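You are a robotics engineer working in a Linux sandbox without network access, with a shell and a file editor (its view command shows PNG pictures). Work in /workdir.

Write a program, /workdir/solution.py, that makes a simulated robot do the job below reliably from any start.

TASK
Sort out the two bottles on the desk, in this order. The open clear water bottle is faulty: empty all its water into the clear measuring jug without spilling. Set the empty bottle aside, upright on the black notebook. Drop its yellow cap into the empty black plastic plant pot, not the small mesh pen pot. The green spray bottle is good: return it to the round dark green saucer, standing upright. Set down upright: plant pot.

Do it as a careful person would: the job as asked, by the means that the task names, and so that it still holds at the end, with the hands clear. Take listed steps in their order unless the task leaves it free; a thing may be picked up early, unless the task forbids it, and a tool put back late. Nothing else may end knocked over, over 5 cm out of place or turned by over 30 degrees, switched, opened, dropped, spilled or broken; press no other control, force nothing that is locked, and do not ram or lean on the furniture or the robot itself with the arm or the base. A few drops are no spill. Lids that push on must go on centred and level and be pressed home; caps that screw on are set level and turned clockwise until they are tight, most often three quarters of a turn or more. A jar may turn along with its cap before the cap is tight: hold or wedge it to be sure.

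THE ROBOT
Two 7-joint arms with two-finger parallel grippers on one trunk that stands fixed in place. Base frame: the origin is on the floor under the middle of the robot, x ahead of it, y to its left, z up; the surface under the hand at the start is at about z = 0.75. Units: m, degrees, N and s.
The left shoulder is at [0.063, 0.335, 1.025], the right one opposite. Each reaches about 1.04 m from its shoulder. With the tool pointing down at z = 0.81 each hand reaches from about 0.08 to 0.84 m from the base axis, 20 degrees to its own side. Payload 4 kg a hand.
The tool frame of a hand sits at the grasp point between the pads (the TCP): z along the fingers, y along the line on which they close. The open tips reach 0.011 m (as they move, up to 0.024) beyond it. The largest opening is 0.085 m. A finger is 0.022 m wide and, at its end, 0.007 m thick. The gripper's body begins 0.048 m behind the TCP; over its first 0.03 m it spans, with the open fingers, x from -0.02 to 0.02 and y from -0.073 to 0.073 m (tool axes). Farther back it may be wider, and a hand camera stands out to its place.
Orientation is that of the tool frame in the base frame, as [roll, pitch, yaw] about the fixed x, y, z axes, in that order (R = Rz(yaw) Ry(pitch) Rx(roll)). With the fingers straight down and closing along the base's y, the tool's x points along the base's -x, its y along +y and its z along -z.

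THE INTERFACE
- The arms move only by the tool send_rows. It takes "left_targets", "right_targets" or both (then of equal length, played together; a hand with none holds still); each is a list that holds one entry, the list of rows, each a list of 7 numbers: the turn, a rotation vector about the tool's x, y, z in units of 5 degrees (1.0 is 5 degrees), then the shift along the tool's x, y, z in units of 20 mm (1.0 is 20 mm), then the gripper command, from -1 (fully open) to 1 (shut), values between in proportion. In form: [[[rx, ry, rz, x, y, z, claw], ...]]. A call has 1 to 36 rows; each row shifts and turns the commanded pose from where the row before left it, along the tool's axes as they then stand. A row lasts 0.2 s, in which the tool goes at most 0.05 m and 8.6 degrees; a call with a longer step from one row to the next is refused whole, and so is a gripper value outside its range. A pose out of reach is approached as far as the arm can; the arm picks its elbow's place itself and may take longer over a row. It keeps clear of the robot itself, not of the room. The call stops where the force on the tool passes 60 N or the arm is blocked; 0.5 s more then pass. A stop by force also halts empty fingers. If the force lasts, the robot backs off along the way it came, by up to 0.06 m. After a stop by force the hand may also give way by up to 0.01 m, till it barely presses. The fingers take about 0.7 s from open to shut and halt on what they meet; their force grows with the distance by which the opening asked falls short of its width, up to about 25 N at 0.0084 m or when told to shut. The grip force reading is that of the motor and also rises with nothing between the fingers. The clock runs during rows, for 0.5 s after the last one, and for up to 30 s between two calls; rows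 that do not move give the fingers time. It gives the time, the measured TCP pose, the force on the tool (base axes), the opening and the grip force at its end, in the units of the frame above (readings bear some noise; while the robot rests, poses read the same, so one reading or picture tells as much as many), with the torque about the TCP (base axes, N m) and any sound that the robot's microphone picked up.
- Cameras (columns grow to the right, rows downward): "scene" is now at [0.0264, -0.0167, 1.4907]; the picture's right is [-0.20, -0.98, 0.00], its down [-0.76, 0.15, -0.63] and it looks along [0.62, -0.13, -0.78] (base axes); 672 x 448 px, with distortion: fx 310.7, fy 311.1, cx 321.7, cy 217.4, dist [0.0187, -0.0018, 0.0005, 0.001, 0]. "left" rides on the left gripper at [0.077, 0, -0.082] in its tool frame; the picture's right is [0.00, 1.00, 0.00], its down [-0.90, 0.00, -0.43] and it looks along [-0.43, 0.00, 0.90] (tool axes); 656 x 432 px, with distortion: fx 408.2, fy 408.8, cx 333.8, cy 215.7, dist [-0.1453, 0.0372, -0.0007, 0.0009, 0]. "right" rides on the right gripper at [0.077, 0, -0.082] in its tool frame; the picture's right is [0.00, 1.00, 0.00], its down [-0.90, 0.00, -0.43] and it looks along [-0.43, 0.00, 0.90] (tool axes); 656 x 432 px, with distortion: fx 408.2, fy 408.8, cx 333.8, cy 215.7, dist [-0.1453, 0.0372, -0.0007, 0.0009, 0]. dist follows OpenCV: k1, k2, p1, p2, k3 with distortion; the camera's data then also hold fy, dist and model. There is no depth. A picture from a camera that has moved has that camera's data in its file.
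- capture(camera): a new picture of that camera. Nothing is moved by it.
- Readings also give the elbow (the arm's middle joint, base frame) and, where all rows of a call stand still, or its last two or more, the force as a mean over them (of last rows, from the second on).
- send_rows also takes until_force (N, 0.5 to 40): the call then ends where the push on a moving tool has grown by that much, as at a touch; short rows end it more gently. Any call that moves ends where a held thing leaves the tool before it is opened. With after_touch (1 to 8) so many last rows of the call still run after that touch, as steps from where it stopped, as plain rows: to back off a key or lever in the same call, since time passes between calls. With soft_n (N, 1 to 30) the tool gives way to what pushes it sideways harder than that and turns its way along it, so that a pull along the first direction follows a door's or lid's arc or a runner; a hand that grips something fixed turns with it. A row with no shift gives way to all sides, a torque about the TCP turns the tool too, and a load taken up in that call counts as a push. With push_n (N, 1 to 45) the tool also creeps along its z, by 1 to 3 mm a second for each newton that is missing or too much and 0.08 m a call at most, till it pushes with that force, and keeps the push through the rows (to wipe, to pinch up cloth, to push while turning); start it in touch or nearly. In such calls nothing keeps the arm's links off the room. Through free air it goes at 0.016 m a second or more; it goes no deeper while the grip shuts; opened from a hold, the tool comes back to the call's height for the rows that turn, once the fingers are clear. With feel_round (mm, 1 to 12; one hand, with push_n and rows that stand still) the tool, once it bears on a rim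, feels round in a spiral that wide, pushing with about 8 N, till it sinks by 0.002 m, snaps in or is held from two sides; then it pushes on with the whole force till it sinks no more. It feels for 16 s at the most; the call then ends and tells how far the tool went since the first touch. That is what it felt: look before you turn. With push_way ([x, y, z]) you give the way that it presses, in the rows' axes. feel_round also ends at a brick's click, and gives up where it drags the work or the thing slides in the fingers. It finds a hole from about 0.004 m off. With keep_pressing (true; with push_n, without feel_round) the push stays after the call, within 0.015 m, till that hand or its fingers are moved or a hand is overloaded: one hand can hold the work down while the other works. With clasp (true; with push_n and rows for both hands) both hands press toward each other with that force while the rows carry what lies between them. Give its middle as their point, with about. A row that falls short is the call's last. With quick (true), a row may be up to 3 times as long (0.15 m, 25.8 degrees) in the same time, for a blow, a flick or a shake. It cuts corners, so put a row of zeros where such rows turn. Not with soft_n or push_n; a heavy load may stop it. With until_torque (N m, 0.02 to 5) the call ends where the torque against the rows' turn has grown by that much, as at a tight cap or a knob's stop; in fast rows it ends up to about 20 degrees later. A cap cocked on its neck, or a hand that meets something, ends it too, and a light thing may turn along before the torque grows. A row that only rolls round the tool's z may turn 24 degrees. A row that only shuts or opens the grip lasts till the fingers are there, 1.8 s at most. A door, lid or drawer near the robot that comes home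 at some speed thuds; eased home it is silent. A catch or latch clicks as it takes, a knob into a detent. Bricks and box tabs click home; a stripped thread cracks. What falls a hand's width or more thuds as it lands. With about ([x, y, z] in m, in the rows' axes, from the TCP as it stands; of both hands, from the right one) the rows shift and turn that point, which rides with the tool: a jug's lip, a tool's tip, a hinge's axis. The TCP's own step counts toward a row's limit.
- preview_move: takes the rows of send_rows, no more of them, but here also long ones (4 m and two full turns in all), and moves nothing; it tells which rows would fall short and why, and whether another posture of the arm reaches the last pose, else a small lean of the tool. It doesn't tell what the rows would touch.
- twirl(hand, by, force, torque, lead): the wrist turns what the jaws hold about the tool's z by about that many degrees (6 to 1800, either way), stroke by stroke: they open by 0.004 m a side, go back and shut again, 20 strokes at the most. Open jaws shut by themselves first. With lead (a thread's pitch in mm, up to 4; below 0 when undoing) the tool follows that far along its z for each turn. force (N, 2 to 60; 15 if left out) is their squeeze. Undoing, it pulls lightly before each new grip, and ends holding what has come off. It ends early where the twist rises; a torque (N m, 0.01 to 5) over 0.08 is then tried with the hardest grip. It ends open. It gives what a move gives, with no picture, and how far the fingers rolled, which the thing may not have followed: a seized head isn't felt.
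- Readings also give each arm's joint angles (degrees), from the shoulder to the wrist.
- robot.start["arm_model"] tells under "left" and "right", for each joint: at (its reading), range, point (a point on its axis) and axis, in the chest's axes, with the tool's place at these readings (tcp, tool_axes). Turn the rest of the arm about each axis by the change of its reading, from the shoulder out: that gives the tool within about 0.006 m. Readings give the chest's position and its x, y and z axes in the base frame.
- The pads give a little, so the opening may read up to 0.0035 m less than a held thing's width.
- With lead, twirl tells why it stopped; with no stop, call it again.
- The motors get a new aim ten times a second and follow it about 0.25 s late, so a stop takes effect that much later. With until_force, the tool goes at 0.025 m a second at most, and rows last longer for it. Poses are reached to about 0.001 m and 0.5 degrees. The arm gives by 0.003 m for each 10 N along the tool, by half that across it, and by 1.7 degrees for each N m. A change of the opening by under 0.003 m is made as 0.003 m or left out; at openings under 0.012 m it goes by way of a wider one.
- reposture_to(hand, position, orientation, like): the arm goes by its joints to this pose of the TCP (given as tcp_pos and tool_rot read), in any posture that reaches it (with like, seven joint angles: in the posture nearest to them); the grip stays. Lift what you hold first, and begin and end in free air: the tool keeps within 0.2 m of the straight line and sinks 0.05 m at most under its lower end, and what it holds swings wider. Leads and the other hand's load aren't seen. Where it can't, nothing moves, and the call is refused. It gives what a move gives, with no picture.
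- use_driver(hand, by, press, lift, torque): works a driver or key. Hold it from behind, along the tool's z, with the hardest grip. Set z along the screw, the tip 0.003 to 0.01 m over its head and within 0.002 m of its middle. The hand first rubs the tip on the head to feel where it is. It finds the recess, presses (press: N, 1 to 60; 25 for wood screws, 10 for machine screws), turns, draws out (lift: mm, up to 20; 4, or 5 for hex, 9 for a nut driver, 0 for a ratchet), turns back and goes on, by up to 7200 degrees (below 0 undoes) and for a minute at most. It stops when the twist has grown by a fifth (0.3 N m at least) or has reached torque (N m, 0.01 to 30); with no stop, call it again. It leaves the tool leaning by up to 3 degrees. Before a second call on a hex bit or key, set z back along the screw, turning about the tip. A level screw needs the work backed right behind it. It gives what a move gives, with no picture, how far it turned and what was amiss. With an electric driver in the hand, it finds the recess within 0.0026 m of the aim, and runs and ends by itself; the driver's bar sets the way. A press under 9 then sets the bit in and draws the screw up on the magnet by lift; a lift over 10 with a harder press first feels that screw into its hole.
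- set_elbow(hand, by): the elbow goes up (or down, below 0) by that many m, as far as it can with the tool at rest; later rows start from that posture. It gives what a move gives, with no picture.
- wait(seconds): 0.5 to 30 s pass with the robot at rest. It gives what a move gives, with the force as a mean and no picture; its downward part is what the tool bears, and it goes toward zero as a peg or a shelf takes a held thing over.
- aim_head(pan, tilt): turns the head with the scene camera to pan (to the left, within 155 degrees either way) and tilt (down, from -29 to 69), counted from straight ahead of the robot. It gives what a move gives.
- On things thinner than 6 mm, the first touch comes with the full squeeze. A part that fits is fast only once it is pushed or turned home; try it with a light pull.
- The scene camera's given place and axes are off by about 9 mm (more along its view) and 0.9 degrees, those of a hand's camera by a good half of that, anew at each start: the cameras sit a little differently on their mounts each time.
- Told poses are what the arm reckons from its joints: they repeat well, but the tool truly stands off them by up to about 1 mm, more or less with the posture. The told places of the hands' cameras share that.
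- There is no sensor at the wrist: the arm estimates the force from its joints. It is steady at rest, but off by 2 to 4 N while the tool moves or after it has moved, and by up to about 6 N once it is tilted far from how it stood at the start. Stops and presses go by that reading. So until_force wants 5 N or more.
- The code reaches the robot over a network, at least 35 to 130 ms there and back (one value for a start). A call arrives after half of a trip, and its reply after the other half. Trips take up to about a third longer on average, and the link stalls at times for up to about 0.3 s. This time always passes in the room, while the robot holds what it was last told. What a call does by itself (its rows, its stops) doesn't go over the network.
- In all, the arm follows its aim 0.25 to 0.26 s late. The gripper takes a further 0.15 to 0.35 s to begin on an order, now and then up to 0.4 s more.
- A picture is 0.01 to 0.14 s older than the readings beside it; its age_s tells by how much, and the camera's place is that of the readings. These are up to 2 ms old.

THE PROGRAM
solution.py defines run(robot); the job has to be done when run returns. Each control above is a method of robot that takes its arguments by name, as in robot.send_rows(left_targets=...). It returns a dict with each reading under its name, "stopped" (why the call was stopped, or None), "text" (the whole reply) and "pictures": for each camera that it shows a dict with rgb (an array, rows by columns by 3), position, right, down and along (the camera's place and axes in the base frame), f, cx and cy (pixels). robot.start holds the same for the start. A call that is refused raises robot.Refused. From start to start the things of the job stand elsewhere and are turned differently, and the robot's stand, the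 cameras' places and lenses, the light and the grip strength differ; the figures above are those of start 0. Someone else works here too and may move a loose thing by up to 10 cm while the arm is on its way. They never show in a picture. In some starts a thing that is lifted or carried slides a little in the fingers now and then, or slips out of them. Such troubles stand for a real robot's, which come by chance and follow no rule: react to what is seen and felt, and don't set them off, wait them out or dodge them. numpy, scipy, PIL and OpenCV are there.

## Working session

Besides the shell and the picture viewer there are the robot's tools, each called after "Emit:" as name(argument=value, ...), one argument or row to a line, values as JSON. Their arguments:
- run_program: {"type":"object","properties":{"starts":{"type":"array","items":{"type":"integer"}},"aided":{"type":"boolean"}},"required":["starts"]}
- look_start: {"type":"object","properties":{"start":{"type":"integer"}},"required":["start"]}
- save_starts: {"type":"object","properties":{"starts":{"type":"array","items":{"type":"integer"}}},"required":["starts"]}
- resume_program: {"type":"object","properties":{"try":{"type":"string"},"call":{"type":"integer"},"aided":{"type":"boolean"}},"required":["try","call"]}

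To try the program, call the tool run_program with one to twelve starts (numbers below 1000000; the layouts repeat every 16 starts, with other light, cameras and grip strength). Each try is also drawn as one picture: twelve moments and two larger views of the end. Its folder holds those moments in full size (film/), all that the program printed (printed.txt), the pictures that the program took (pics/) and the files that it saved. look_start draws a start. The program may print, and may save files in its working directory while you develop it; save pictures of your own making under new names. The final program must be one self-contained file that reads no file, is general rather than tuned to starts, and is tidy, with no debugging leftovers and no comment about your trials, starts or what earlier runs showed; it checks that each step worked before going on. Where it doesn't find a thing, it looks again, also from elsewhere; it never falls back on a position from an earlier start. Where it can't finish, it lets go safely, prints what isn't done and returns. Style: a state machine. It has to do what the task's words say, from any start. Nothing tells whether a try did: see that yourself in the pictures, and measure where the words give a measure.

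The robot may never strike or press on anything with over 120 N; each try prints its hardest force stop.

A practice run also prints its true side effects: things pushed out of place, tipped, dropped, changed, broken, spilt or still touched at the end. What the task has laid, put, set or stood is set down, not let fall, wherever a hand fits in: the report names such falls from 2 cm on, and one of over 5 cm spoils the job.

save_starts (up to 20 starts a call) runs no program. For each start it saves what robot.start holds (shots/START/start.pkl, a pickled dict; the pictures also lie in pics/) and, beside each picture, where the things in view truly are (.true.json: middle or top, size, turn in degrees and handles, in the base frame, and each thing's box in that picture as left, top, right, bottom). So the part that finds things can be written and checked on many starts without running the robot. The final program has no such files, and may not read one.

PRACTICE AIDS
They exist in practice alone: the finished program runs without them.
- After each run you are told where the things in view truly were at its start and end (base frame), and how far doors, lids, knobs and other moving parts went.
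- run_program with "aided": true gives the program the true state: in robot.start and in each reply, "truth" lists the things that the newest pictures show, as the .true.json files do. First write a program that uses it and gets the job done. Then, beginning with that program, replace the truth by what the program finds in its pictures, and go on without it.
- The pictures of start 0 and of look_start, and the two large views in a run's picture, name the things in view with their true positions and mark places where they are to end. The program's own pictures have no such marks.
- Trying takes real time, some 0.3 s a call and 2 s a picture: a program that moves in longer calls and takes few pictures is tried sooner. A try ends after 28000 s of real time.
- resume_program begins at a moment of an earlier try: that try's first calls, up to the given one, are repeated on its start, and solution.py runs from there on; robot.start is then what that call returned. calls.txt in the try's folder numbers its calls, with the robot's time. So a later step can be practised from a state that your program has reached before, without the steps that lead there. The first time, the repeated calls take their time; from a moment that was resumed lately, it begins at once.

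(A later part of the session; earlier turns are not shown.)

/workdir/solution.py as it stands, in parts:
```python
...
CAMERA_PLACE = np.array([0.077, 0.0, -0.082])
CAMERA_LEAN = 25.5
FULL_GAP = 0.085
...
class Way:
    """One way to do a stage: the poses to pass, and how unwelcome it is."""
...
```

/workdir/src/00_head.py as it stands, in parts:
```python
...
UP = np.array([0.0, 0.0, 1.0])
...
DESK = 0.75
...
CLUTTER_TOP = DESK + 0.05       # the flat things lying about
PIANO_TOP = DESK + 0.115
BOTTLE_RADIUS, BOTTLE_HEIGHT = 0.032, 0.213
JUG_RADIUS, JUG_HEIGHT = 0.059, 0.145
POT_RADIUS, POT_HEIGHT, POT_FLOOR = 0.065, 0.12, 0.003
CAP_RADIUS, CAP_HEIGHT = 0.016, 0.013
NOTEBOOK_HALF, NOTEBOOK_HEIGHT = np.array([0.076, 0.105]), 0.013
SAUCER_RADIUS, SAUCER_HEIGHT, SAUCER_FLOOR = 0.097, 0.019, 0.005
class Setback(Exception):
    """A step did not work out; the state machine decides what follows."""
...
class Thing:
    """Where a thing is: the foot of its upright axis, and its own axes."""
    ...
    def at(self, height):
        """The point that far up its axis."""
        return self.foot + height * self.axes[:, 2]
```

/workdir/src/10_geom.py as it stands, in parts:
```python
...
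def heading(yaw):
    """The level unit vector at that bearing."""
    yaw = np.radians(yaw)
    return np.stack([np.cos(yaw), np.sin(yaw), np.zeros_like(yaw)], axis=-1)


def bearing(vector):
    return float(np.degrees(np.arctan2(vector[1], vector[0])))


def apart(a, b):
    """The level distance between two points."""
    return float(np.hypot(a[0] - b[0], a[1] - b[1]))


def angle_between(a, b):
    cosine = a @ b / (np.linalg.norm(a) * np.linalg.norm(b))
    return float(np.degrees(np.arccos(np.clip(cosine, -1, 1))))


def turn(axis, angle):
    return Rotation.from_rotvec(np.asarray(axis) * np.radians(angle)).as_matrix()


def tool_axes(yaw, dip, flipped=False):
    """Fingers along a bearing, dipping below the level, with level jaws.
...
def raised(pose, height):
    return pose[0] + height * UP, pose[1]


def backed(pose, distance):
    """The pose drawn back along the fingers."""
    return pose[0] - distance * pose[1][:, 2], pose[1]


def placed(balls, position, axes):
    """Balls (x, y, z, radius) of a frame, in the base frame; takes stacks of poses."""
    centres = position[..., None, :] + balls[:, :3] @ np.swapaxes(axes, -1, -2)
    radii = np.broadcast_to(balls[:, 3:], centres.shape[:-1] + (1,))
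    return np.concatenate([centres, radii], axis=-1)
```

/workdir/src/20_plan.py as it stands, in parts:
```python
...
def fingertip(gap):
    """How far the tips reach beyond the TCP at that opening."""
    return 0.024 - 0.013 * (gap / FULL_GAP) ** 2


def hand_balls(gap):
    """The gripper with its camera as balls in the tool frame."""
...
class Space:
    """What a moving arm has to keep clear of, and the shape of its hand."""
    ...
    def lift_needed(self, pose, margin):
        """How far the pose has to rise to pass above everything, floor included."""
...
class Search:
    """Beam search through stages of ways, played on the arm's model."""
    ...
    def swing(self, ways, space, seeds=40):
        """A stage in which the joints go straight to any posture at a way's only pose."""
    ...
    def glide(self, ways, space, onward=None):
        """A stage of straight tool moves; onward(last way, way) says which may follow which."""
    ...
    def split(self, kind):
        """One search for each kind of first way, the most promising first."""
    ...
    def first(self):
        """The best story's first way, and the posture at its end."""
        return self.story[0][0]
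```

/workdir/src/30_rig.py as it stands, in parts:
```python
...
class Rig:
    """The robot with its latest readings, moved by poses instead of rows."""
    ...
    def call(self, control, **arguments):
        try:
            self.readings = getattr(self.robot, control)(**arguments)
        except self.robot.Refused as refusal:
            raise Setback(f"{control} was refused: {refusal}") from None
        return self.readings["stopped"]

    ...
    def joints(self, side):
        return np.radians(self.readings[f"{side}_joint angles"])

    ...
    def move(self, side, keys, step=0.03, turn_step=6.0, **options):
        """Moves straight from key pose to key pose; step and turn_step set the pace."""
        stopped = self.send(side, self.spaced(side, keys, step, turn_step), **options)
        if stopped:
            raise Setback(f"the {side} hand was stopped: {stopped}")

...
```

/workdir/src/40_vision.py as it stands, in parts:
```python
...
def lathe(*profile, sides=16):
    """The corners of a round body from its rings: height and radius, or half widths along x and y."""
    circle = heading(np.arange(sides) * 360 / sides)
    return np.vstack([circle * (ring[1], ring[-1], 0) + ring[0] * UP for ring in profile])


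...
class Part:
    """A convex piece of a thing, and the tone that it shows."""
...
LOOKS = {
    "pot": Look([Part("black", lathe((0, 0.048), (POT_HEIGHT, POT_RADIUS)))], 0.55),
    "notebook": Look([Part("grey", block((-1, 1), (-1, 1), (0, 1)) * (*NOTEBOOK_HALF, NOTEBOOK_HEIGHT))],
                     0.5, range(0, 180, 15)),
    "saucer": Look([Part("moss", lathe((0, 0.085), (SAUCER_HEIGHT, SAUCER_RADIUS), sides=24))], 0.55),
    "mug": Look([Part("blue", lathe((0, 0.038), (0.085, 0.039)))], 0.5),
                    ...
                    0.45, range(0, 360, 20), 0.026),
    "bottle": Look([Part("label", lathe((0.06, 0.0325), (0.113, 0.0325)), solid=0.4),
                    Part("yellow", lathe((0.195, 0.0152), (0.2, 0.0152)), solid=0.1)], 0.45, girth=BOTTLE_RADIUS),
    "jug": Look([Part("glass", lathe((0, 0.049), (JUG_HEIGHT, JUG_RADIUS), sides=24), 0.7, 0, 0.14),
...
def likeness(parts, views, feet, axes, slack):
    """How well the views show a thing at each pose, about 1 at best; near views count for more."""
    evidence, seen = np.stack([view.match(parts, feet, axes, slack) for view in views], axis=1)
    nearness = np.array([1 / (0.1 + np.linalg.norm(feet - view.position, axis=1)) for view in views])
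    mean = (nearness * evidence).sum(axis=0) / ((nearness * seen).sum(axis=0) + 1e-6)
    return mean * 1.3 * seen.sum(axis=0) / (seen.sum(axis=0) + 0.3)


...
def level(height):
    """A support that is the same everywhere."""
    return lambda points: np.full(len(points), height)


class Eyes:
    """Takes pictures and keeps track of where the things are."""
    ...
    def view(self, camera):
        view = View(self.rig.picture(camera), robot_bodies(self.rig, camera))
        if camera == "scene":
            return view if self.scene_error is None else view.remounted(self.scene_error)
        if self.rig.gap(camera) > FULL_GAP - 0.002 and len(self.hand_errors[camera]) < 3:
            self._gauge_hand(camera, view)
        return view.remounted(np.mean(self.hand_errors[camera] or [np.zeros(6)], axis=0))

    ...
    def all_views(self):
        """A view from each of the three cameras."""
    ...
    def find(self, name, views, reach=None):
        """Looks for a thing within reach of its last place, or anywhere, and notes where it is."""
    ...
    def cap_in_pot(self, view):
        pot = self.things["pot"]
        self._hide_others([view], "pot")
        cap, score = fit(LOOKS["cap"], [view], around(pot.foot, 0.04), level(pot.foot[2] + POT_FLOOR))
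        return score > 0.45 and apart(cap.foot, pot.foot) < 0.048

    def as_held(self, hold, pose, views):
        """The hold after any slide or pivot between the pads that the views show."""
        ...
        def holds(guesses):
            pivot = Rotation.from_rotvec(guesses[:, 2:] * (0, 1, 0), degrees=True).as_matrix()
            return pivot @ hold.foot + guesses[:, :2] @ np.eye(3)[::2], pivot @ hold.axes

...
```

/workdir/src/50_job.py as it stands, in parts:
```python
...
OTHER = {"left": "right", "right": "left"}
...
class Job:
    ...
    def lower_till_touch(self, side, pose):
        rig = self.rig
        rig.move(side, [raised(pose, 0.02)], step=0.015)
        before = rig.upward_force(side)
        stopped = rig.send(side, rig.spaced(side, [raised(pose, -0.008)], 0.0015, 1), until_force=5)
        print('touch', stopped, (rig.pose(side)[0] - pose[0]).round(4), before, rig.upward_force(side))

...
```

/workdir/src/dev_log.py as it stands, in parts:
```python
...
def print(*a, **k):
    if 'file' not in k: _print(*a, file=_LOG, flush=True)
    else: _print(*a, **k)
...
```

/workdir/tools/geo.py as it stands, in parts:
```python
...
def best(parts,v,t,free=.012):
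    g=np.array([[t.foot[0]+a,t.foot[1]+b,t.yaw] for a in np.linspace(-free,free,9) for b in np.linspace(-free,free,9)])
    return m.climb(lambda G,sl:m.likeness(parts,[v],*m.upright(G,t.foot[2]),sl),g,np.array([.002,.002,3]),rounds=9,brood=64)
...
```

```bash
cd /workdir && python3 - <<'EOF'
s=open('src/40_vision.py').read()
s=s.replace('''Part("label", lathe((0.06, 0.0325), (0.113, 0.0325)), solid=0.4),
                    Part("yellow", lathe((0.195, 0.0152), (0.2, 0.0152)), solid=0.1)], 0.45, girth=BOTTLE_RADIUS),''',
'''Part("label", lathe((0.06, 0.0325), (0.113, 0.0325)), 1.0, 0.25, 0.35),
                    Part("yellow", lathe((0.195, 0.016), (0.2, 0.016)), 1.2, 0.1, 0.35)], 0.48, girth=BOTTLE_RADIUS),''')
s=s.replace("1 / (0.1 + np.linalg.norm(feet - view.position, axis=1))","1 / (0.05 + ((feet - view.position) ** 2).sum(axis=1))")
open('src/40_vision.py','w').write(s)
EOF
cat > src/50_ways.py <<'EOF'
# ---------------------------------------------------------------- ways to do the steps

POUR_TILTS = (0, 30, 50, 60, 70, 80, 90, 100, 110, 120, 130)
DRY_TILTS = 4                   # so many of them come before any water runs
BOTTLE_LEVEL = DESK + JUG_HEIGHT + 0.03
HOVER = 0.035                   # a held thing waits this high over its place
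NO_BALLS = np.zeros((0, 4))

SHAPES = {      # things that get carried, as balls in their own frames
    "bottle": np.array([(0, 0, z, r) for z, r in ((0.02, 0.036), (0.055, 0.034), (0.09, 0.034), (0.125, 0.033),
                                                  (0.16, 0.024), (0.185, 0.016), (0.203, 0.016))]),
    "cap": np.array([(0, 0, 0.007, 0.016)]),
    "sprayer": np.array([(0, 0, 0.04, 0.042), (0, 0, 0.09, 0.038), (0, 0, 0.14, 0.025),
                         (0.015, 0, 0.2, 0.028), (-0.035, 0, 0.195, 0.032)]),
}
COLUMNS = {     # things that stay, as radius and height, with any handle on any side
    "jug": (0.105, JUG_HEIGHT), "pot": (POT_RADIUS + 0.002, POT_HEIGHT), "mug": (0.075, 0.095),
    "tambourine": (0.105, 0.048),
}


def columns_of(name, thing):
    """A thing as upright cylinders: x, y, radius, top."""
    if name in SHAPES:
        return [(x, y, radius, z + radius) for x, y, z, radius in placed(SHAPES[name], thing.foot, thing.axes)]
    return [(*thing.foot[:2], COLUMNS[name][0], thing.foot[2] + COLUMNS[name][1])] if name in COLUMNS else []


@dataclass
class Hold:
    """A thing in the fingers: its foot and axes in the tool frame, and the gap that it makes."""
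    name: str
    foot: np.ndarray
    axes: np.ndarray
    gap: float

    @classmethod
    def of(cls, name, thing, pose, gap):
        position, axes = pose
        return cls(name, axes.T @ (thing.foot - position), axes.T @ thing.axes, gap)

    def thing(self, pose):
        return Thing(pose[0] + pose[1] @ self.foot, pose[1] @ self.axes)

    def balls(self):
        return placed(SHAPES[self.name], self.foot, self.axes)

    def at_level(self, pose, foot_level):
        """The pose, raised or lowered till the thing's foot is at that level."""
        return raised(pose, foot_level - self.thing(pose).foot[2])

    def tool_pose(self, point, jaw_yaw, height=0.0, lean=np.eye(3)):
        """The tool pose that has the thing's axis, at that height above its foot, at the point.

        The thing is upright with the tool's y on the bearing jaw_yaw, and is then turned by lean.
        """
        upright = self.axes.T
        axes = lean @ turn(UP, jaw_yaw - bearing(upright[:, 1])) @ upright
        return point - axes @ (self.foot + height * self.axes[:, 2]), axes


@dataclass
class Grasp(Way):
    """A way by a lookout and a poised pose to a grip. Labels that differ just in their first item share a hold."""
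    hold: Hold = None
    opening: float = FULL_GAP


def sighting(target, axes, distance):
    """The pose with these axes from which the hand's camera has the target in its middle."""
    return target - axes @ (CAMERA_PLACE + distance * turn((0, 1, 0), -CAMERA_LEAN)[:, 2]), axes


def view_ways(target, yaws, pitches, distances, blockers):
    """Poses from which the hand's camera looks at the target, past the blockers."""
    ways, offset = [], blockers[:, :3] - target
    for yaw, pitch, distance in product(yaws, pitches, distances):
        sight = tool_axes(yaw, pitch)[:, 2]
        along = -offset @ sight
        aside = np.linalg.norm(offset + along[:, None] * sight, axis=1) - blockers[:, 3]
        hidden = np.maximum(0, 0.07 - aside)[(along > 0.02) & (along < distance)].sum()
        cost = (distance - distances[0]) + 0.002 * abs(pitch - pitches[0]) + 2 * hidden
        ways += [Way([sighting(target, tool_axes(yaw, pitch - CAMERA_LEAN, True), distance)], cost),
                 Way([sighting(target, tool_axes(yaw, pitch + CAMERA_LEAN), distance)], cost + 0.05)]
    return ways


def bottle_grasps(bottle):
    """Round the bottle's label from the side, the camera on top."""
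    ways = []
    for yaw in range(-110, 61, 10):
        grip = (bottle.at(0.085) - 0.006 * heading(yaw), tool_axes(yaw, 25, True))
        poses = [sighting(bottle.at(0.11), tool_axes(yaw, 32, True), 0.34), raised(backed(grip, 0.065), 0.05), grip]
        ways.append(Grasp(poses, 0.0, (yaw,), Hold.of("bottle", Thing(bottle.foot), grip, 0.0615)))
    return ways


def cap_grasps(cap):
    """Round the cap from above, the tips just off the surface."""
    ways = []
    for yaw, dip in product(range(-180, 180, 20), (90, 78, 102)):
        axes = tool_axes(yaw, dip, True)
        grip = (cap.at(0.0025 + 0.011 * abs(axes[2, 0])) - fingertip(2 * CAP_RADIUS) * axes[:, 2], axes)
        ways.append(Grasp([sighting(cap.foot, axes, 0.37), backed(grip, 0.07), grip], 0.1 * (dip != 90), (yaw, dip),
                          Hold.of("cap", cap, grip, 0.0315), 0.06))
    return ways


def sprayer_grasps(sprayer):
    """By the sides of the spray head, well behind the trigger; a head taken askew turns into the jaws."""
    ways = []
    for askew, end, dip, flipped in product((0, -12, 12, -24, 24, -35, 35), (0, 180), (90, 70, 50), (True, False)):
        seated = Thing(sprayer.foot, turn(UP, askew) @ sprayer.axes)
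        axes = tool_axes(bearing(seated.axes[:, 0]) + end, dip, flipped)
        grip = (sprayer.at(0.206) + 0.002 * sprayer.axes[:, 0] - 0.003 * axes[:, 2], axes)
        ways.append(Grasp([sighting(sprayer.at(0.18), axes, 0.28), backed(grip, 0.06), grip],
                          0.015 * abs(askew) + 0.002 * (90 - dip), (askew, end, dip, flipped),
                          Hold.of("sprayer", seated, grip, 0.024)))
    return ways


def fallen_grasps(name, thing):
    """Across a bottle that lies on its side: the water bottle by its body, the spray bottle by its neck."""
    height, gap, opening = {"bottle": (0.095, 0.0615, FULL_GAP), "sprayer": (0.146, 0.028, 0.052)}[name]
    ways = []
    for lean, flipped in product((25, 0), (True, False)):
        axes = tool_axes(bearing(thing.axes[:, 2]), 90 + lean, flipped)
        grip = (thing.at(height) - 0.003 * axes[:, 2], axes)
        ways.append(Grasp([sighting(thing.at(0.12), axes, 0.38), backed(grip, 0.08), grip], 0.1 * (not flipped),
                          (0, lean, flipped), Hold.of(name, thing, grip, gap), opening))
    return ways


def lifts(hold, grip, foot_level):
    """Ways up from the grip that end with the thing upright; a fallen one is raised about its foot."""
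    thing = hold.thing(grip)
    if thing.upright:
        return [Way([hold.at_level(grip, foot_level)], label=0)]
    hinge, tilt = heading(bearing(thing.axes[:, 2]) - 90), angle_between(thing.axes[:, 2], UP)
    ways = []
    for twist in range(-150, 151, 30):
        poses = []
        for share in np.linspace(0, 1, 7)[1:]:
            axes = turn(UP, twist * share) @ turn(hinge, tilt * share) @ grip[1]
            rise = 0.015 * share + (thing.foot[2] - DESK) * np.cos(share * np.pi / 2)
            poses.append((np.array([*thing.foot[:2], DESK + rise]) - axes @ hold.foot, axes))
        ways.append(Way(poses + [hold.at_level(poses[-1], foot_level)], 0.001 * abs(twist), twist))
    return ways


def pours(hold, jug, space):
    """Ways to tip the bottle over the jug, its lip as low as the hand allows."""
    ways = []
    for jaw_yaw, side in product(range(-210, 1, 15), (0, 180)):
        toward, poses = heading(jaw_yaw + side), []
        for tilt in POUR_TILTS:
            lip = jug.at(JUG_HEIGHT + 0.03) - np.interp(tilt, (0, 50), (0.12, 0.02)) * toward
            pose = hold.tool_pose(lip, jaw_yaw, BOTTLE_HEIGHT, turn(np.cross(UP, toward), tilt))
            poses.append(raised(pose, max(0.0, space.lift_needed(pose, space.wanted))))
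        poses[0] = hold.at_level(poses[0], BOTTLE_LEVEL)
        fall = hold.thing(poses[POUR_TILTS.index(90)]).at(BOTTLE_HEIGHT)[2] - DESK - JUG_HEIGHT
        ways.append(Way(poses, 3 * fall, (jaw_yaw, side)))
    return ways


def set_downs(hold, spot, foot_level):
    """Ways to stand the held thing on a spot: above it, hovering, on it, and the hand drawn off and up."""
    ways = []
    for jaw_yaw in range(-180, 180, 15):
        down = hold.tool_pose(spot, jaw_yaw)
        off = raised(backed(down, 0.07), 0.02)
        ways.append(Way([hold.at_level(down, max(foot_level, spot[2] + HOVER)), raised(down, HOVER), down,
                         off, raised(off, max(0.03, DESK + 0.25 - off[0][2]))], label=jaw_yaw))
    return ways


def cap_drops(pot):
    """Ways to hold the cap over the pot, then just inside its mouth, and then to look in from above."""
    ways = []
    for yaw in range(-180, 180, 20):
        inside = (pot.at(POT_HEIGHT + 0.005), tool_axes(yaw, 90, True))
        ways.append(Way([raised(inside, 0.12), inside, raised(inside, 0.18)], label=yaw))
    return ways


def labelled(ways, label):
    return next(way for way in ways if way.label == label)


def stretch(ways, steps):
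    """The ways, cut down to a slice of their poses."""
    return [replace(way, poses=way.poses[steps]) for way in ways]
EOF
cat > src/60_job.py <<'EOF'
# ---------------------------------------------------------------- the state machine

STEPS = {
    "pour": "empty the water bottle into the jug",
    "bottle": "stand the water bottle on the notebook",
    "cap": "drop the cap into the plant pot",
    "sprayer": "stand the spray bottle on the saucer",
}
HANDS = {"bottle": "left", "cap": "left", "sprayer": "right"}
GOALS = {"bottle": ("notebook", NOTEBOOK_HEIGHT), "sprayer": ("saucer", SAUCER_FLOOR)}
LOOKOUTS = [np.array([x, y, DESK]) for y in (0.38, 0.0, -0.38) for x in (0.55, 0.78)]
TRIES = 6           # setbacks that one state may have
MOVED = 0.16        # how far round its last place a thing is looked for first


class Job:
    """Each state is a method that does a step, checks it, and names the next state.

    survey -> take_bottle -> pour -> stand_bottle -> survey -> take_cap -> drop_cap
           -> survey -> take_sprayer -> stand_sprayer -> survey -> end
    A setback leads by recover to a new survey, and one too many to give_up.
    """

    def __init__(self, robot):
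        self.rig = Rig(robot)
        self.eyes = Eyes(self.rig)
        self.things = self.eyes.things
        self.holds = {side: None for side in OTHER}
        self.taken_from = {}
        self.parked = set()
        self.done = set()
        self.setbacks = Counter()

    def run(self):
        state = "survey"
        while state != "end":
            try:
                state = getattr(self, state)()
            except Setback as setback:
                print(f"{state}: {setback}")
                self.setbacks[state] += 1
                state = "recover" if self.setbacks[state] < TRIES else "give_up"
        for step, words in STEPS.items():
            if step not in self.done:
                print(f"Not done: {words}.")

    # ---- planning

    def space(self, side, hold=None, without=(), **settings):
        """What that arm has to mind with this hold, or with the one that it has."""
        hold, other_hold = hold or self.holds[side], self.holds[OTHER[side]]
        absent = [*without, *(each.name for each in (hold, other_hold) if each)]
        columns = [column for name, thing in self.things.items() if name not in absent
                   for column in columns_of(name, thing)]
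        others = self.rig.balls(OTHER[side])
        if other_hold:
            others = np.vstack([others, placed(other_hold.balls(), *self.rig.pose(OTHER[side]))])
        space = Space(np.reshape(columns, (-1, 4)), others, hand_balls(hold.gap if hold else FULL_GAP),
                      hold.balls() if hold else NO_BALLS, DESK - 0.01 if hold and hold.name == "cap" else CLUTTER_TOP)
        return replace(space, **settings)

    def search(self, side):
        self.parked.discard(side)
        return Search(self.rig.arms[side], self.rig.joints(side))

    def goal(self, name):
        support, height = GOALS[name]
        return self.things[support].at(height)

    def carry_level(self, name, start, end):
        """The level at which a thing's foot passes safely over what is on its way."""
        if name != "sprayer":
            return BOTTLE_LEVEL
        columns = self.space(HANDS[name], without=(name,)).columns
        path = np.linspace(start[:2], end[:2], 20)[:, None]
        crossed = (np.linalg.norm(path - columns[:, :2], axis=2) - columns[:, 2]).min(axis=0) < 0.055
        return columns[crossed, 3].max(initial=DESK + SAUCER_HEIGHT) + 0.02

    def grasps(self, name):
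        thing = self.things[name]
        if not thing.upright:
            return fallen_grasps(name, thing)
        return {"bottle": bottle_grasps, "cap": cap_grasps, "sprayer": sprayer_grasps}[name](thing)

    def lift_level(self, name):
        foot = self.things[name].foot
        return self.carry_level(name, foot, self.goal(name) if name in GOALS else foot)

    def plan_take(self, name):
        """The grasp from which the rest of the step goes best."""
        side, grasps = HANDS[name], self.grasps(name)
        floor = CLUTTER_TOP if self.things[name].upright and name != "cap" else DESK - 0.03
        search = self.search(side).swing(stretch(grasps, np.s_[:1]), self.space(side, floor=DESK + 0.18),
                                         seeds=max(16, 720 // len(grasps)))
        search.glide(stretch(grasps, np.s_[1:]),
                     self.space(side, without=(name,), hand=hand_balls(grasps[0].opening), floor=floor), Way.same)
        plans = []
        for branch in search.split(lambda way: way.label[1:]):
            kind = [way for way in grasps if way.label[1:] == branch.first[0].label[1:]]
            hold = kind[0].hold
            ways = [replace(lift, label=way.label) for way in kind
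                    for lift in lifts(hold, way.poses[-1], self.lift_level(name))]
            with suppress(Setback):
                branch.glide(ways, self.space(side, hold, floor=floor), Way.same)
                plans.append(self.plan_use(branch, hold))
                if branch.ease[0] > 0.8:
                    break
        if not plans:
            raise Setback(f"there is no way to take the {name} and go on")
        return max(plans, key=lambda plan: plan.merit)

    def plan_use(self, search, hold):
        """Carries a search on through all that is still to be done with the held thing."""
        if hold.name == "cap":
            return search.glide(cap_drops(self.things["pot"]), self.space("left", hold, without=("pot",)))
        if hold.name == "bottle" and "pour" not in self.done:
            space = self.space("left", hold, floor=PIANO_TOP)
            search.glide([replace(way, poses=way.poses[::2] + way.poses[-3::-2])
                          for way in pours(hold, self.things["jug"], space)], space)
        return self.plan_stand(search, hold, self.goal(hold.name))

    def plan_stand(self, search, hold, spot):
        side = HANDS[hold.name]
        ways = set_downs(hold, spot, self.carry_level(hold.name, self.things[hold.name].foot, spot))
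        space = self.space(side, hold)
        search.glide(stretch(ways, np.s_[:3]), space)
        return search.glide(stretch(ways, np.s_[3:]), replace(space, hand=hand_balls(FULL_GAP), load=NO_BALLS), Way.same)

    # ---- looking

    def aim(self, side, target, yaws=range(-180, 180, 30), pitches=(55, 40, 70), distances=(0.45, 0.55)):
        """Turns a free hand's camera on the target."""
        space = self.space(side, floor=DESK + 0.24)
        ways = view_ways(target, yaws, pitches, distances, space.others)
        self.rig.swing(side, self.search(side).swing(ways, space, seeds=12).first[1])

    def park(self, side):
        """Takes a free hand out of the head's view, to where it overlooks its half of the desk."""
        if side not in self.parked:
            sign = 1 if side == "left" else -1
            self.aim(side, np.array([0.62, 0.26 * sign, DESK + 0.03]), [-sign * yaw for yaw in (55, 70, 85)],
                     (52, 62), (0.58,))
            self.parked.add(side)

    def seek(self, name):
        """Looks for a thing from one place after another, beginning near where it may be."""
        hint = self.things.get(name) or self.things.get("pot") or Thing(LOOKOUTS[0])
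        views = []
        for spot in sorted(LOOKOUTS, key=lambda spot: apart(spot, hint.foot)):
            side = "left" if spot[1] >= 0 else "right"
            side = OTHER[side] if self.holds[side] else side
            with suppress(Setback):
                self.aim(side, spot, pitches=(70, 55))
                views.append(self.eyes.view(side))
                self.park(side)
                if self.eyes.find(name, views):
                    return
        raise Setback(f"the {name} is not to be found")

    def peer_into_pot(self):
        self.aim("left", self.things["pot"].foot, pitches=(84, 78), distances=(0.42, 0.5))
        found = self.eyes.cap_in_pot(self.eyes.view("left"))
        self.park("left")
        return found

    def confirm(self, name, views, tolerance):
        """Brings a thing's place up to date, and makes sure that it is about where it was."""
        last = self.things[name]
        thing = self.eyes.find(name, views, MOVED)
        if thing is None:
            raise Setback(f"the {name} is no longer seen")
        turned = name == "sprayer" and angle_between(thing.axes[:, 0], last.axes[:, 0]) > 20
        if turned or angle_between(thing.axes[:, 2], last.axes[:, 2]) > 20 or apart(thing.foot, last.foot) > tolerance:
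            raise Setback(f"the {name} has moved")

    def watch(self, side, name, target):
        """Has the free hand check where a thing is and how the load sits in the other hand."""
        self.aim(OTHER[side], target)
        views = [self.eyes.view(camera) for camera in (OTHER[side], side, "scene")]
        self.holds[side] = self.eyes.as_held(self.held(side), self.rig.pose(side), views)
        self.confirm(name, views, 0.03)

    def stands_on_goal(self, name):
        thing = self.things[name]
        return thing.upright and apart(thing.foot, self.goal(name)) < 0.05

    # ---- handling

    def held(self, side):
        """The hand's hold, if the fingers still feel it."""
        hold = self.holds[side]
        if abs(self.rig.gap(side) - hold.gap) > 0.007:
            raise Setback(f"the {hold.name} is not held properly")
        self.things[hold.name] = hold.thing(self.rig.pose(side))
        return hold

    def take(self, name):
        rig, side = self.rig, HANDS[name]
        plan = self.plan_take(name)
        (grasp, lookout), _, (lift, _) = plan.story[0][:3]
        rig.swing(side, lookout)
        self.confirm(name, [self.eyes.view(side)], 0.03)
        grasp = labelled(self.grasps(name), grasp.label)
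        if grasp.opening < FULL_GAP:
            rig.grip(side, grasp.opening)
        rig.move(side, grasp.poses[1:2], step=0.02)
        self.confirm(name, [self.eyes.view(side)], 0.015)
        grasp = labelled(self.grasps(name), grasp.label)
        rig.move(side, grasp.poses[1:], step=0.005, until_force=12)
        rig.grip(side, 0)
        self.taken_from[name] = self.things[name].foot
        self.holds[side] = grasp.hold
        ways = lifts(grasp.hold, grasp.poses[-1], self.lift_level(name))
        lift = min(ways, key=lambda way: np.abs(way.poses[-1][1] - lift.poses[-1][1]).sum())
        self.held(side)
        rig.move(side, lift.poses, step=0.015, turn_step=4)
        self.held(side)

    def release(self, side, gap, poses):
        self.held(side)
        self.rig.grip(side, gap)
        self.holds[side] = None
        self.rig.move(side, poses, step=0.015)

    def stand(self, name):
        rig, side = self.rig, HANDS[name]
        way, _ = self.plan_stand(self.search(side), self.held(side), self.goal(name)).first
        rig.move(side, way.poses[:2], step=0.018, turn_step=4)
        self.watch(side, GOALS[name][0], self.goal(name) + 0.11 * UP)
        way = labelled(set_downs(self.holds[side], self.goal(name), DESK), way.label)
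        rig.move(side, way.poses[1:2], step=0.01, turn_step=3)
        rig.lower_till_touch(side, way.poses[2])
        self.release(side, FULL_GAP, way.poses[3:])
        self.done.add(name)
        return "survey"

    def put_back(self, side):
        """Stands the held thing where it was taken from, or else right below the hand."""
        rig, hold = self.rig, self.held(side)
        spots = [self.taken_from[hold.name], self.things[hold.name].foot]
        for spot in spots:
            spot = np.array([*spot[:2], self.eyes.support(spot[None])[0]])
            with suppress(Setback):
                way, _ = self.plan_stand(self.search(side), hold, spot).first
                rig.move(side, way.poses[:2], step=0.018, turn_step=4)
                rig.lower_till_touch(side, way.poses[2])
                return self.release(side, FULL_GAP, way.poses[3:])
        rig.lower_till_touch(side, hold.at_level(rig.pose(side), DESK))
        self.release(side, FULL_GAP, [backed(rig.pose(side), 0.07)])

    def clear_hand(self, side):
        """Draws an empty hand back and up from among the things, and opens it."""
        rig = self.rig
        if 0.004 < rig.gap(side) < FULL_GAP - 0.02:
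            rig.grip(side, rig.gap(side) + 0.02)
        if rig.pose(side)[0][2] < DESK + 0.3:
            off = backed(rig.pose(side), 0.07)
            with suppress(Setback):
                rig.move(side, [off, raised(off, max(0.0, DESK + 0.3 - off[0][2]))], step=0.015)
        rig.grip(side, FULL_GAP)

    # ---- states

    def survey(self):
        """Looks over the desk, checks what has been done, and picks the next step."""
        for side in ("right", "left"):
            if not self.holds[side]:
                self.park(side)
        self.rig.call("aim_head", pan=0, tilt=50)
        views = self.eyes.all_views()
        held = [hold.name for hold in self.holds.values() if hold]
        seen = [name for name in LOOKS if name in held or name == "cap" and name in self.done
                or self.eyes.find(name, views)]

        def need(*names):
            for name in names:
                if name not in seen:
                    self.seek(name)
                    seen.append(name)

        for name in self.done & GOALS.keys():
            need(GOALS[name][0], name)
            if not self.stands_on_goal(name):
                self.done.remove(name)
                raise Setback(f"the {name} does not stand on the {GOALS[name][0]}")
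        if "bottle" not in self.done:
            need("pot", "sprayer", "notebook", "bottle", *(() if "pour" in self.done else ("jug",)))
            return "take_bottle" if "bottle" not in held else "stand_bottle" if "pour" in self.done else "pour"
        if "cap" not in self.done:
            need("pot")
            if "cap" not in seen and self.peer_into_pot():
                self.done.add("cap")
                return "survey"
            need("cap")
            return "drop_cap" if "cap" in held else "take_cap"
        if "sprayer" not in self.done:
            need("saucer", "sprayer")
            return "stand_sprayer" if "sprayer" in held else "take_sprayer"
        return "end"

    def take_bottle(self):
        self.take("bottle")
        return "stand_bottle" if "pour" in self.done else "pour"

    def pour(self):
        rig = self.rig
        label = self.plan_use(self.search("left"), self.held("left")).first[0].label

        def poses():
            return labelled(pours(self.holds["left"], self.things["jug"], self.space("left", floor=PIANO_TOP)), label).poses

        path = poses()
        rig.move("left", path[:1], step=0.02, turn_step=5)
        try:
            rig.move("left", path[1:DRY_TILTS], step=0.02, turn_step=5)
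            self.watch("left", "jug", self.things["jug"].at(JUG_HEIGHT))
            path = poses()
            rig.move("left", path[DRY_TILTS - 1:POUR_TILTS.index(110)], step=0.01, turn_step=1.2)
            rig.move("left", path[POUR_TILTS.index(110):], step=0.01, turn_step=2)
            rig.call("wait", seconds=3)
            self.held("left")
            self.done.add("pour")
        finally:
            if rig.gap("left") > 0.004:
                tilt = angle_between(self.holds["left"].thing(rig.pose("left")).axes[:, 2], UP)
                rig.move("left", [pose for pose, each in zip(path, POUR_TILTS) if each < max(tilt - 3, 1)][::-1],
                         step=0.02, turn_step=6)
        self.park("right")
        return "stand_bottle"

    def stand_bottle(self):
        return self.stand("bottle")

    def take_cap(self):
        self.take("cap")
        return "drop_cap"

    def drop_cap(self):
        rig = self.rig
        way, _ = self.plan_use(self.search("left"), self.held("left")).first
        rig.move("left", way.poses[:1], step=0.02)
        self.confirm("pot", [self.eyes.view("left")], 0.04)
        way = labelled(cap_drops(self.things["pot"]), way.label)
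        rig.move("left", way.poses[:2], step=0.015)
        self.release("left", 0.045, way.poses[2:])
        rig.grip("left", FULL_GAP)
        del self.things["cap"]
        if not self.eyes.cap_in_pot(self.eyes.view("left")):
            raise Setback("the cap is not seen in the pot")
        self.done.add("cap")
        return "survey"

    def take_sprayer(self):
        self.take("sprayer")
        return "stand_sprayer"

    def stand_sprayer(self):
        return self.stand("sprayer")

    def recover(self):
        """Notes what has been lost and frees the hands; a hold that keeps failing is given up."""
        for side, hold in self.holds.items():
            if hold and abs(self.rig.gap(side) - hold.gap) > 0.007:
                self.things[hold.name] = hold.thing(self.rig.pose(side))
                self.holds[side] = None
            elif hold and sum(self.setbacks.values()) % 3 == 0:
                self.put_back(side)
            if not self.holds[side] and side not in self.parked:
                self.clear_hand(side)
        return "survey"

    def give_up(self):
        """Sets down what is held and takes the hands away."""
        for side in OTHER:
            with suppress(Setback):
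                if self.holds[side]:
                    self.put_back(side)
            self.holds[side] = None
            with suppress(Setback):
                self.clear_hand(side)
                self.park(side)
        return "end"


def run(robot):
    Job(robot).run()
EOF
rm src/50_job.py; python3 tools/ev.py | grep -v cal | cut -c60-; cat tools/fake.py
```

```text
 mug ? 0.77 | tamb ? 1.05 | spra -4,-2 0.80 y+0 | bott +0,-1 0.71 | jug +0,+0 0.70 | cap -1,-5 0.99/1.13/0.81 9.7s
 mug ? 0.77 | tamb ? 0.95 | spra +0,-1 0.85 y-1 | bott +1,-4 0.67 | jug +0,-2 0.62 | cap +1,-3 0.92/1.16/0.77 8.7s
 mug ? 0.67 | tamb ? 1.04 | spra -1,+1 0.80 y+3 | bott +0,+2 0.76 | jug +1,+0 0.73 | cap +3,-2 1.04/0.72 8.2s
 mug ? 0.78 | tamb ? 1.07 | spra -2,+4 0.76 y+0 | bott +0,+1 0.54/0.56 | jug +3,+1 0.69 | cap -1,+0 1.07/0.68 9.2s
 mug ? 0.78 | tamb ? 1.01 | spra -3,-3 0.77 y+11 | bott +0,+0 0.72 | jug -3,+9 0.56 | cap +0,+1 1.13/0.73 8.0s
 mug ? 0.74 | tamb ? 1.05 | spra -5,+1 0.79 y-3 | bott +1,+0 0.53/0.48 | jug +4,+0 0.68 | cap +3,+0 0.92/0.57 8.4s
"""kinematic stand-in for the robot, to debug planning offline"""
import sys,pickle,os; sys.path.insert(0,'/workdir/tools')
import numpy as np
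from scipy.spatial.transform import Rotation as Rot
from tr import truth
class Fake:
    class Refused(Exception): pass
    def __init__(s,n,S):
        s.start=pickle.load(open(f'/workdir/shots/{n}/start.pkl','rb')); s.S=S
        s.T=truth(n); s.T.setdefault('lid',dict(name='lid',centre=[0.62,0.42,0.756],yaw=0,tilt=0,foot_top_z=[0.75,0.763]))
        s.st={k:v for k,v in s.start.items() if k!='pictures'}
        s.arm={h:S['ArmModel'](s.start['arm_model'][h],np.array(s.start['chest position'])) for h in('left','right')}
        s.q={h:np.radians(s.start[h+'_joint angles']) for h in s.arm}
    def out(s):
        for h in s.arm:
            p,R,_,_=s.arm[h].forward(s.q[h][None]); s.st[h+'_tcp_pos']=p[0].round(4).tolist(); s.st[h+'_tool_rot']=Rot.from_matrix(R[0]).as_euler('xyz',degrees=True).tolist(); s.st[h+'_joint angles']=np.degrees(s.q[h]).tolist()
        return dict(s.st,truth=list(s.T.values()))
    def send_rows(s,left_targets=None,right_targets=None,**k):
        h='left' if left_targets else 'right'; p,R,_,_=s.arm[h].forward(s.q[h][None]); p=p[0];R=R[0]
        for r in (left_targets or right_targets)[0]:
            assert np.linalg.norm(r[3:6])<=2.5 and np.linalg.norm(r[:3])<=1.72,r
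            p=p+R@np.array(r[3:6])*0.02; R=R@Rot.from_rotvec(np.array(r[:3])*5,degrees=True).as_matrix()
            s.q[h]=s.arm[h].follow(s.q[h][None],p,R,4)[0][0]; s.st['t']+=0.2
            s.st[h+'_finger_gap']=0.0425*(1-r[6]) if r[6]<1 else (0.024 if h=='right' else 0.063 if p[2]>0.8 and s.st[h+'_finger_gap']>0.062 else 0.031)
        return s.out()
    def reposture_to(s,hand,like,**k): s.st['t']+=np.abs(np.radians(like)-s.q[hand]).max()*2; s.q[hand]=np.radians(like); return s.out()
    def aim_head(s,**k): return s.out()
    def wait(s,**k): return s.out()
    def capture(s,camera): return dict(pictures=s.start['pictures'],truth=list(s.T.values()))
if __name__=='__main__':
    os.makedirs('/tmp/fake',exist_ok=True); os.chdir('/tmp/fake')
    for n in map(int,sys.argv[1:]):
        import types
        m=types.ModuleType('sol'); sys.modules['sol']=m; S=m.__dict__; exec(open('/workdir/solution.py').read(),S)
        try: S['run'](Fake(n,S))
        except S['Setback'] as e: print('SETBACK',e)
        print(n,' | '.join(l.strip() for l in open('log.txt') if l[0] not in '#t'))
```

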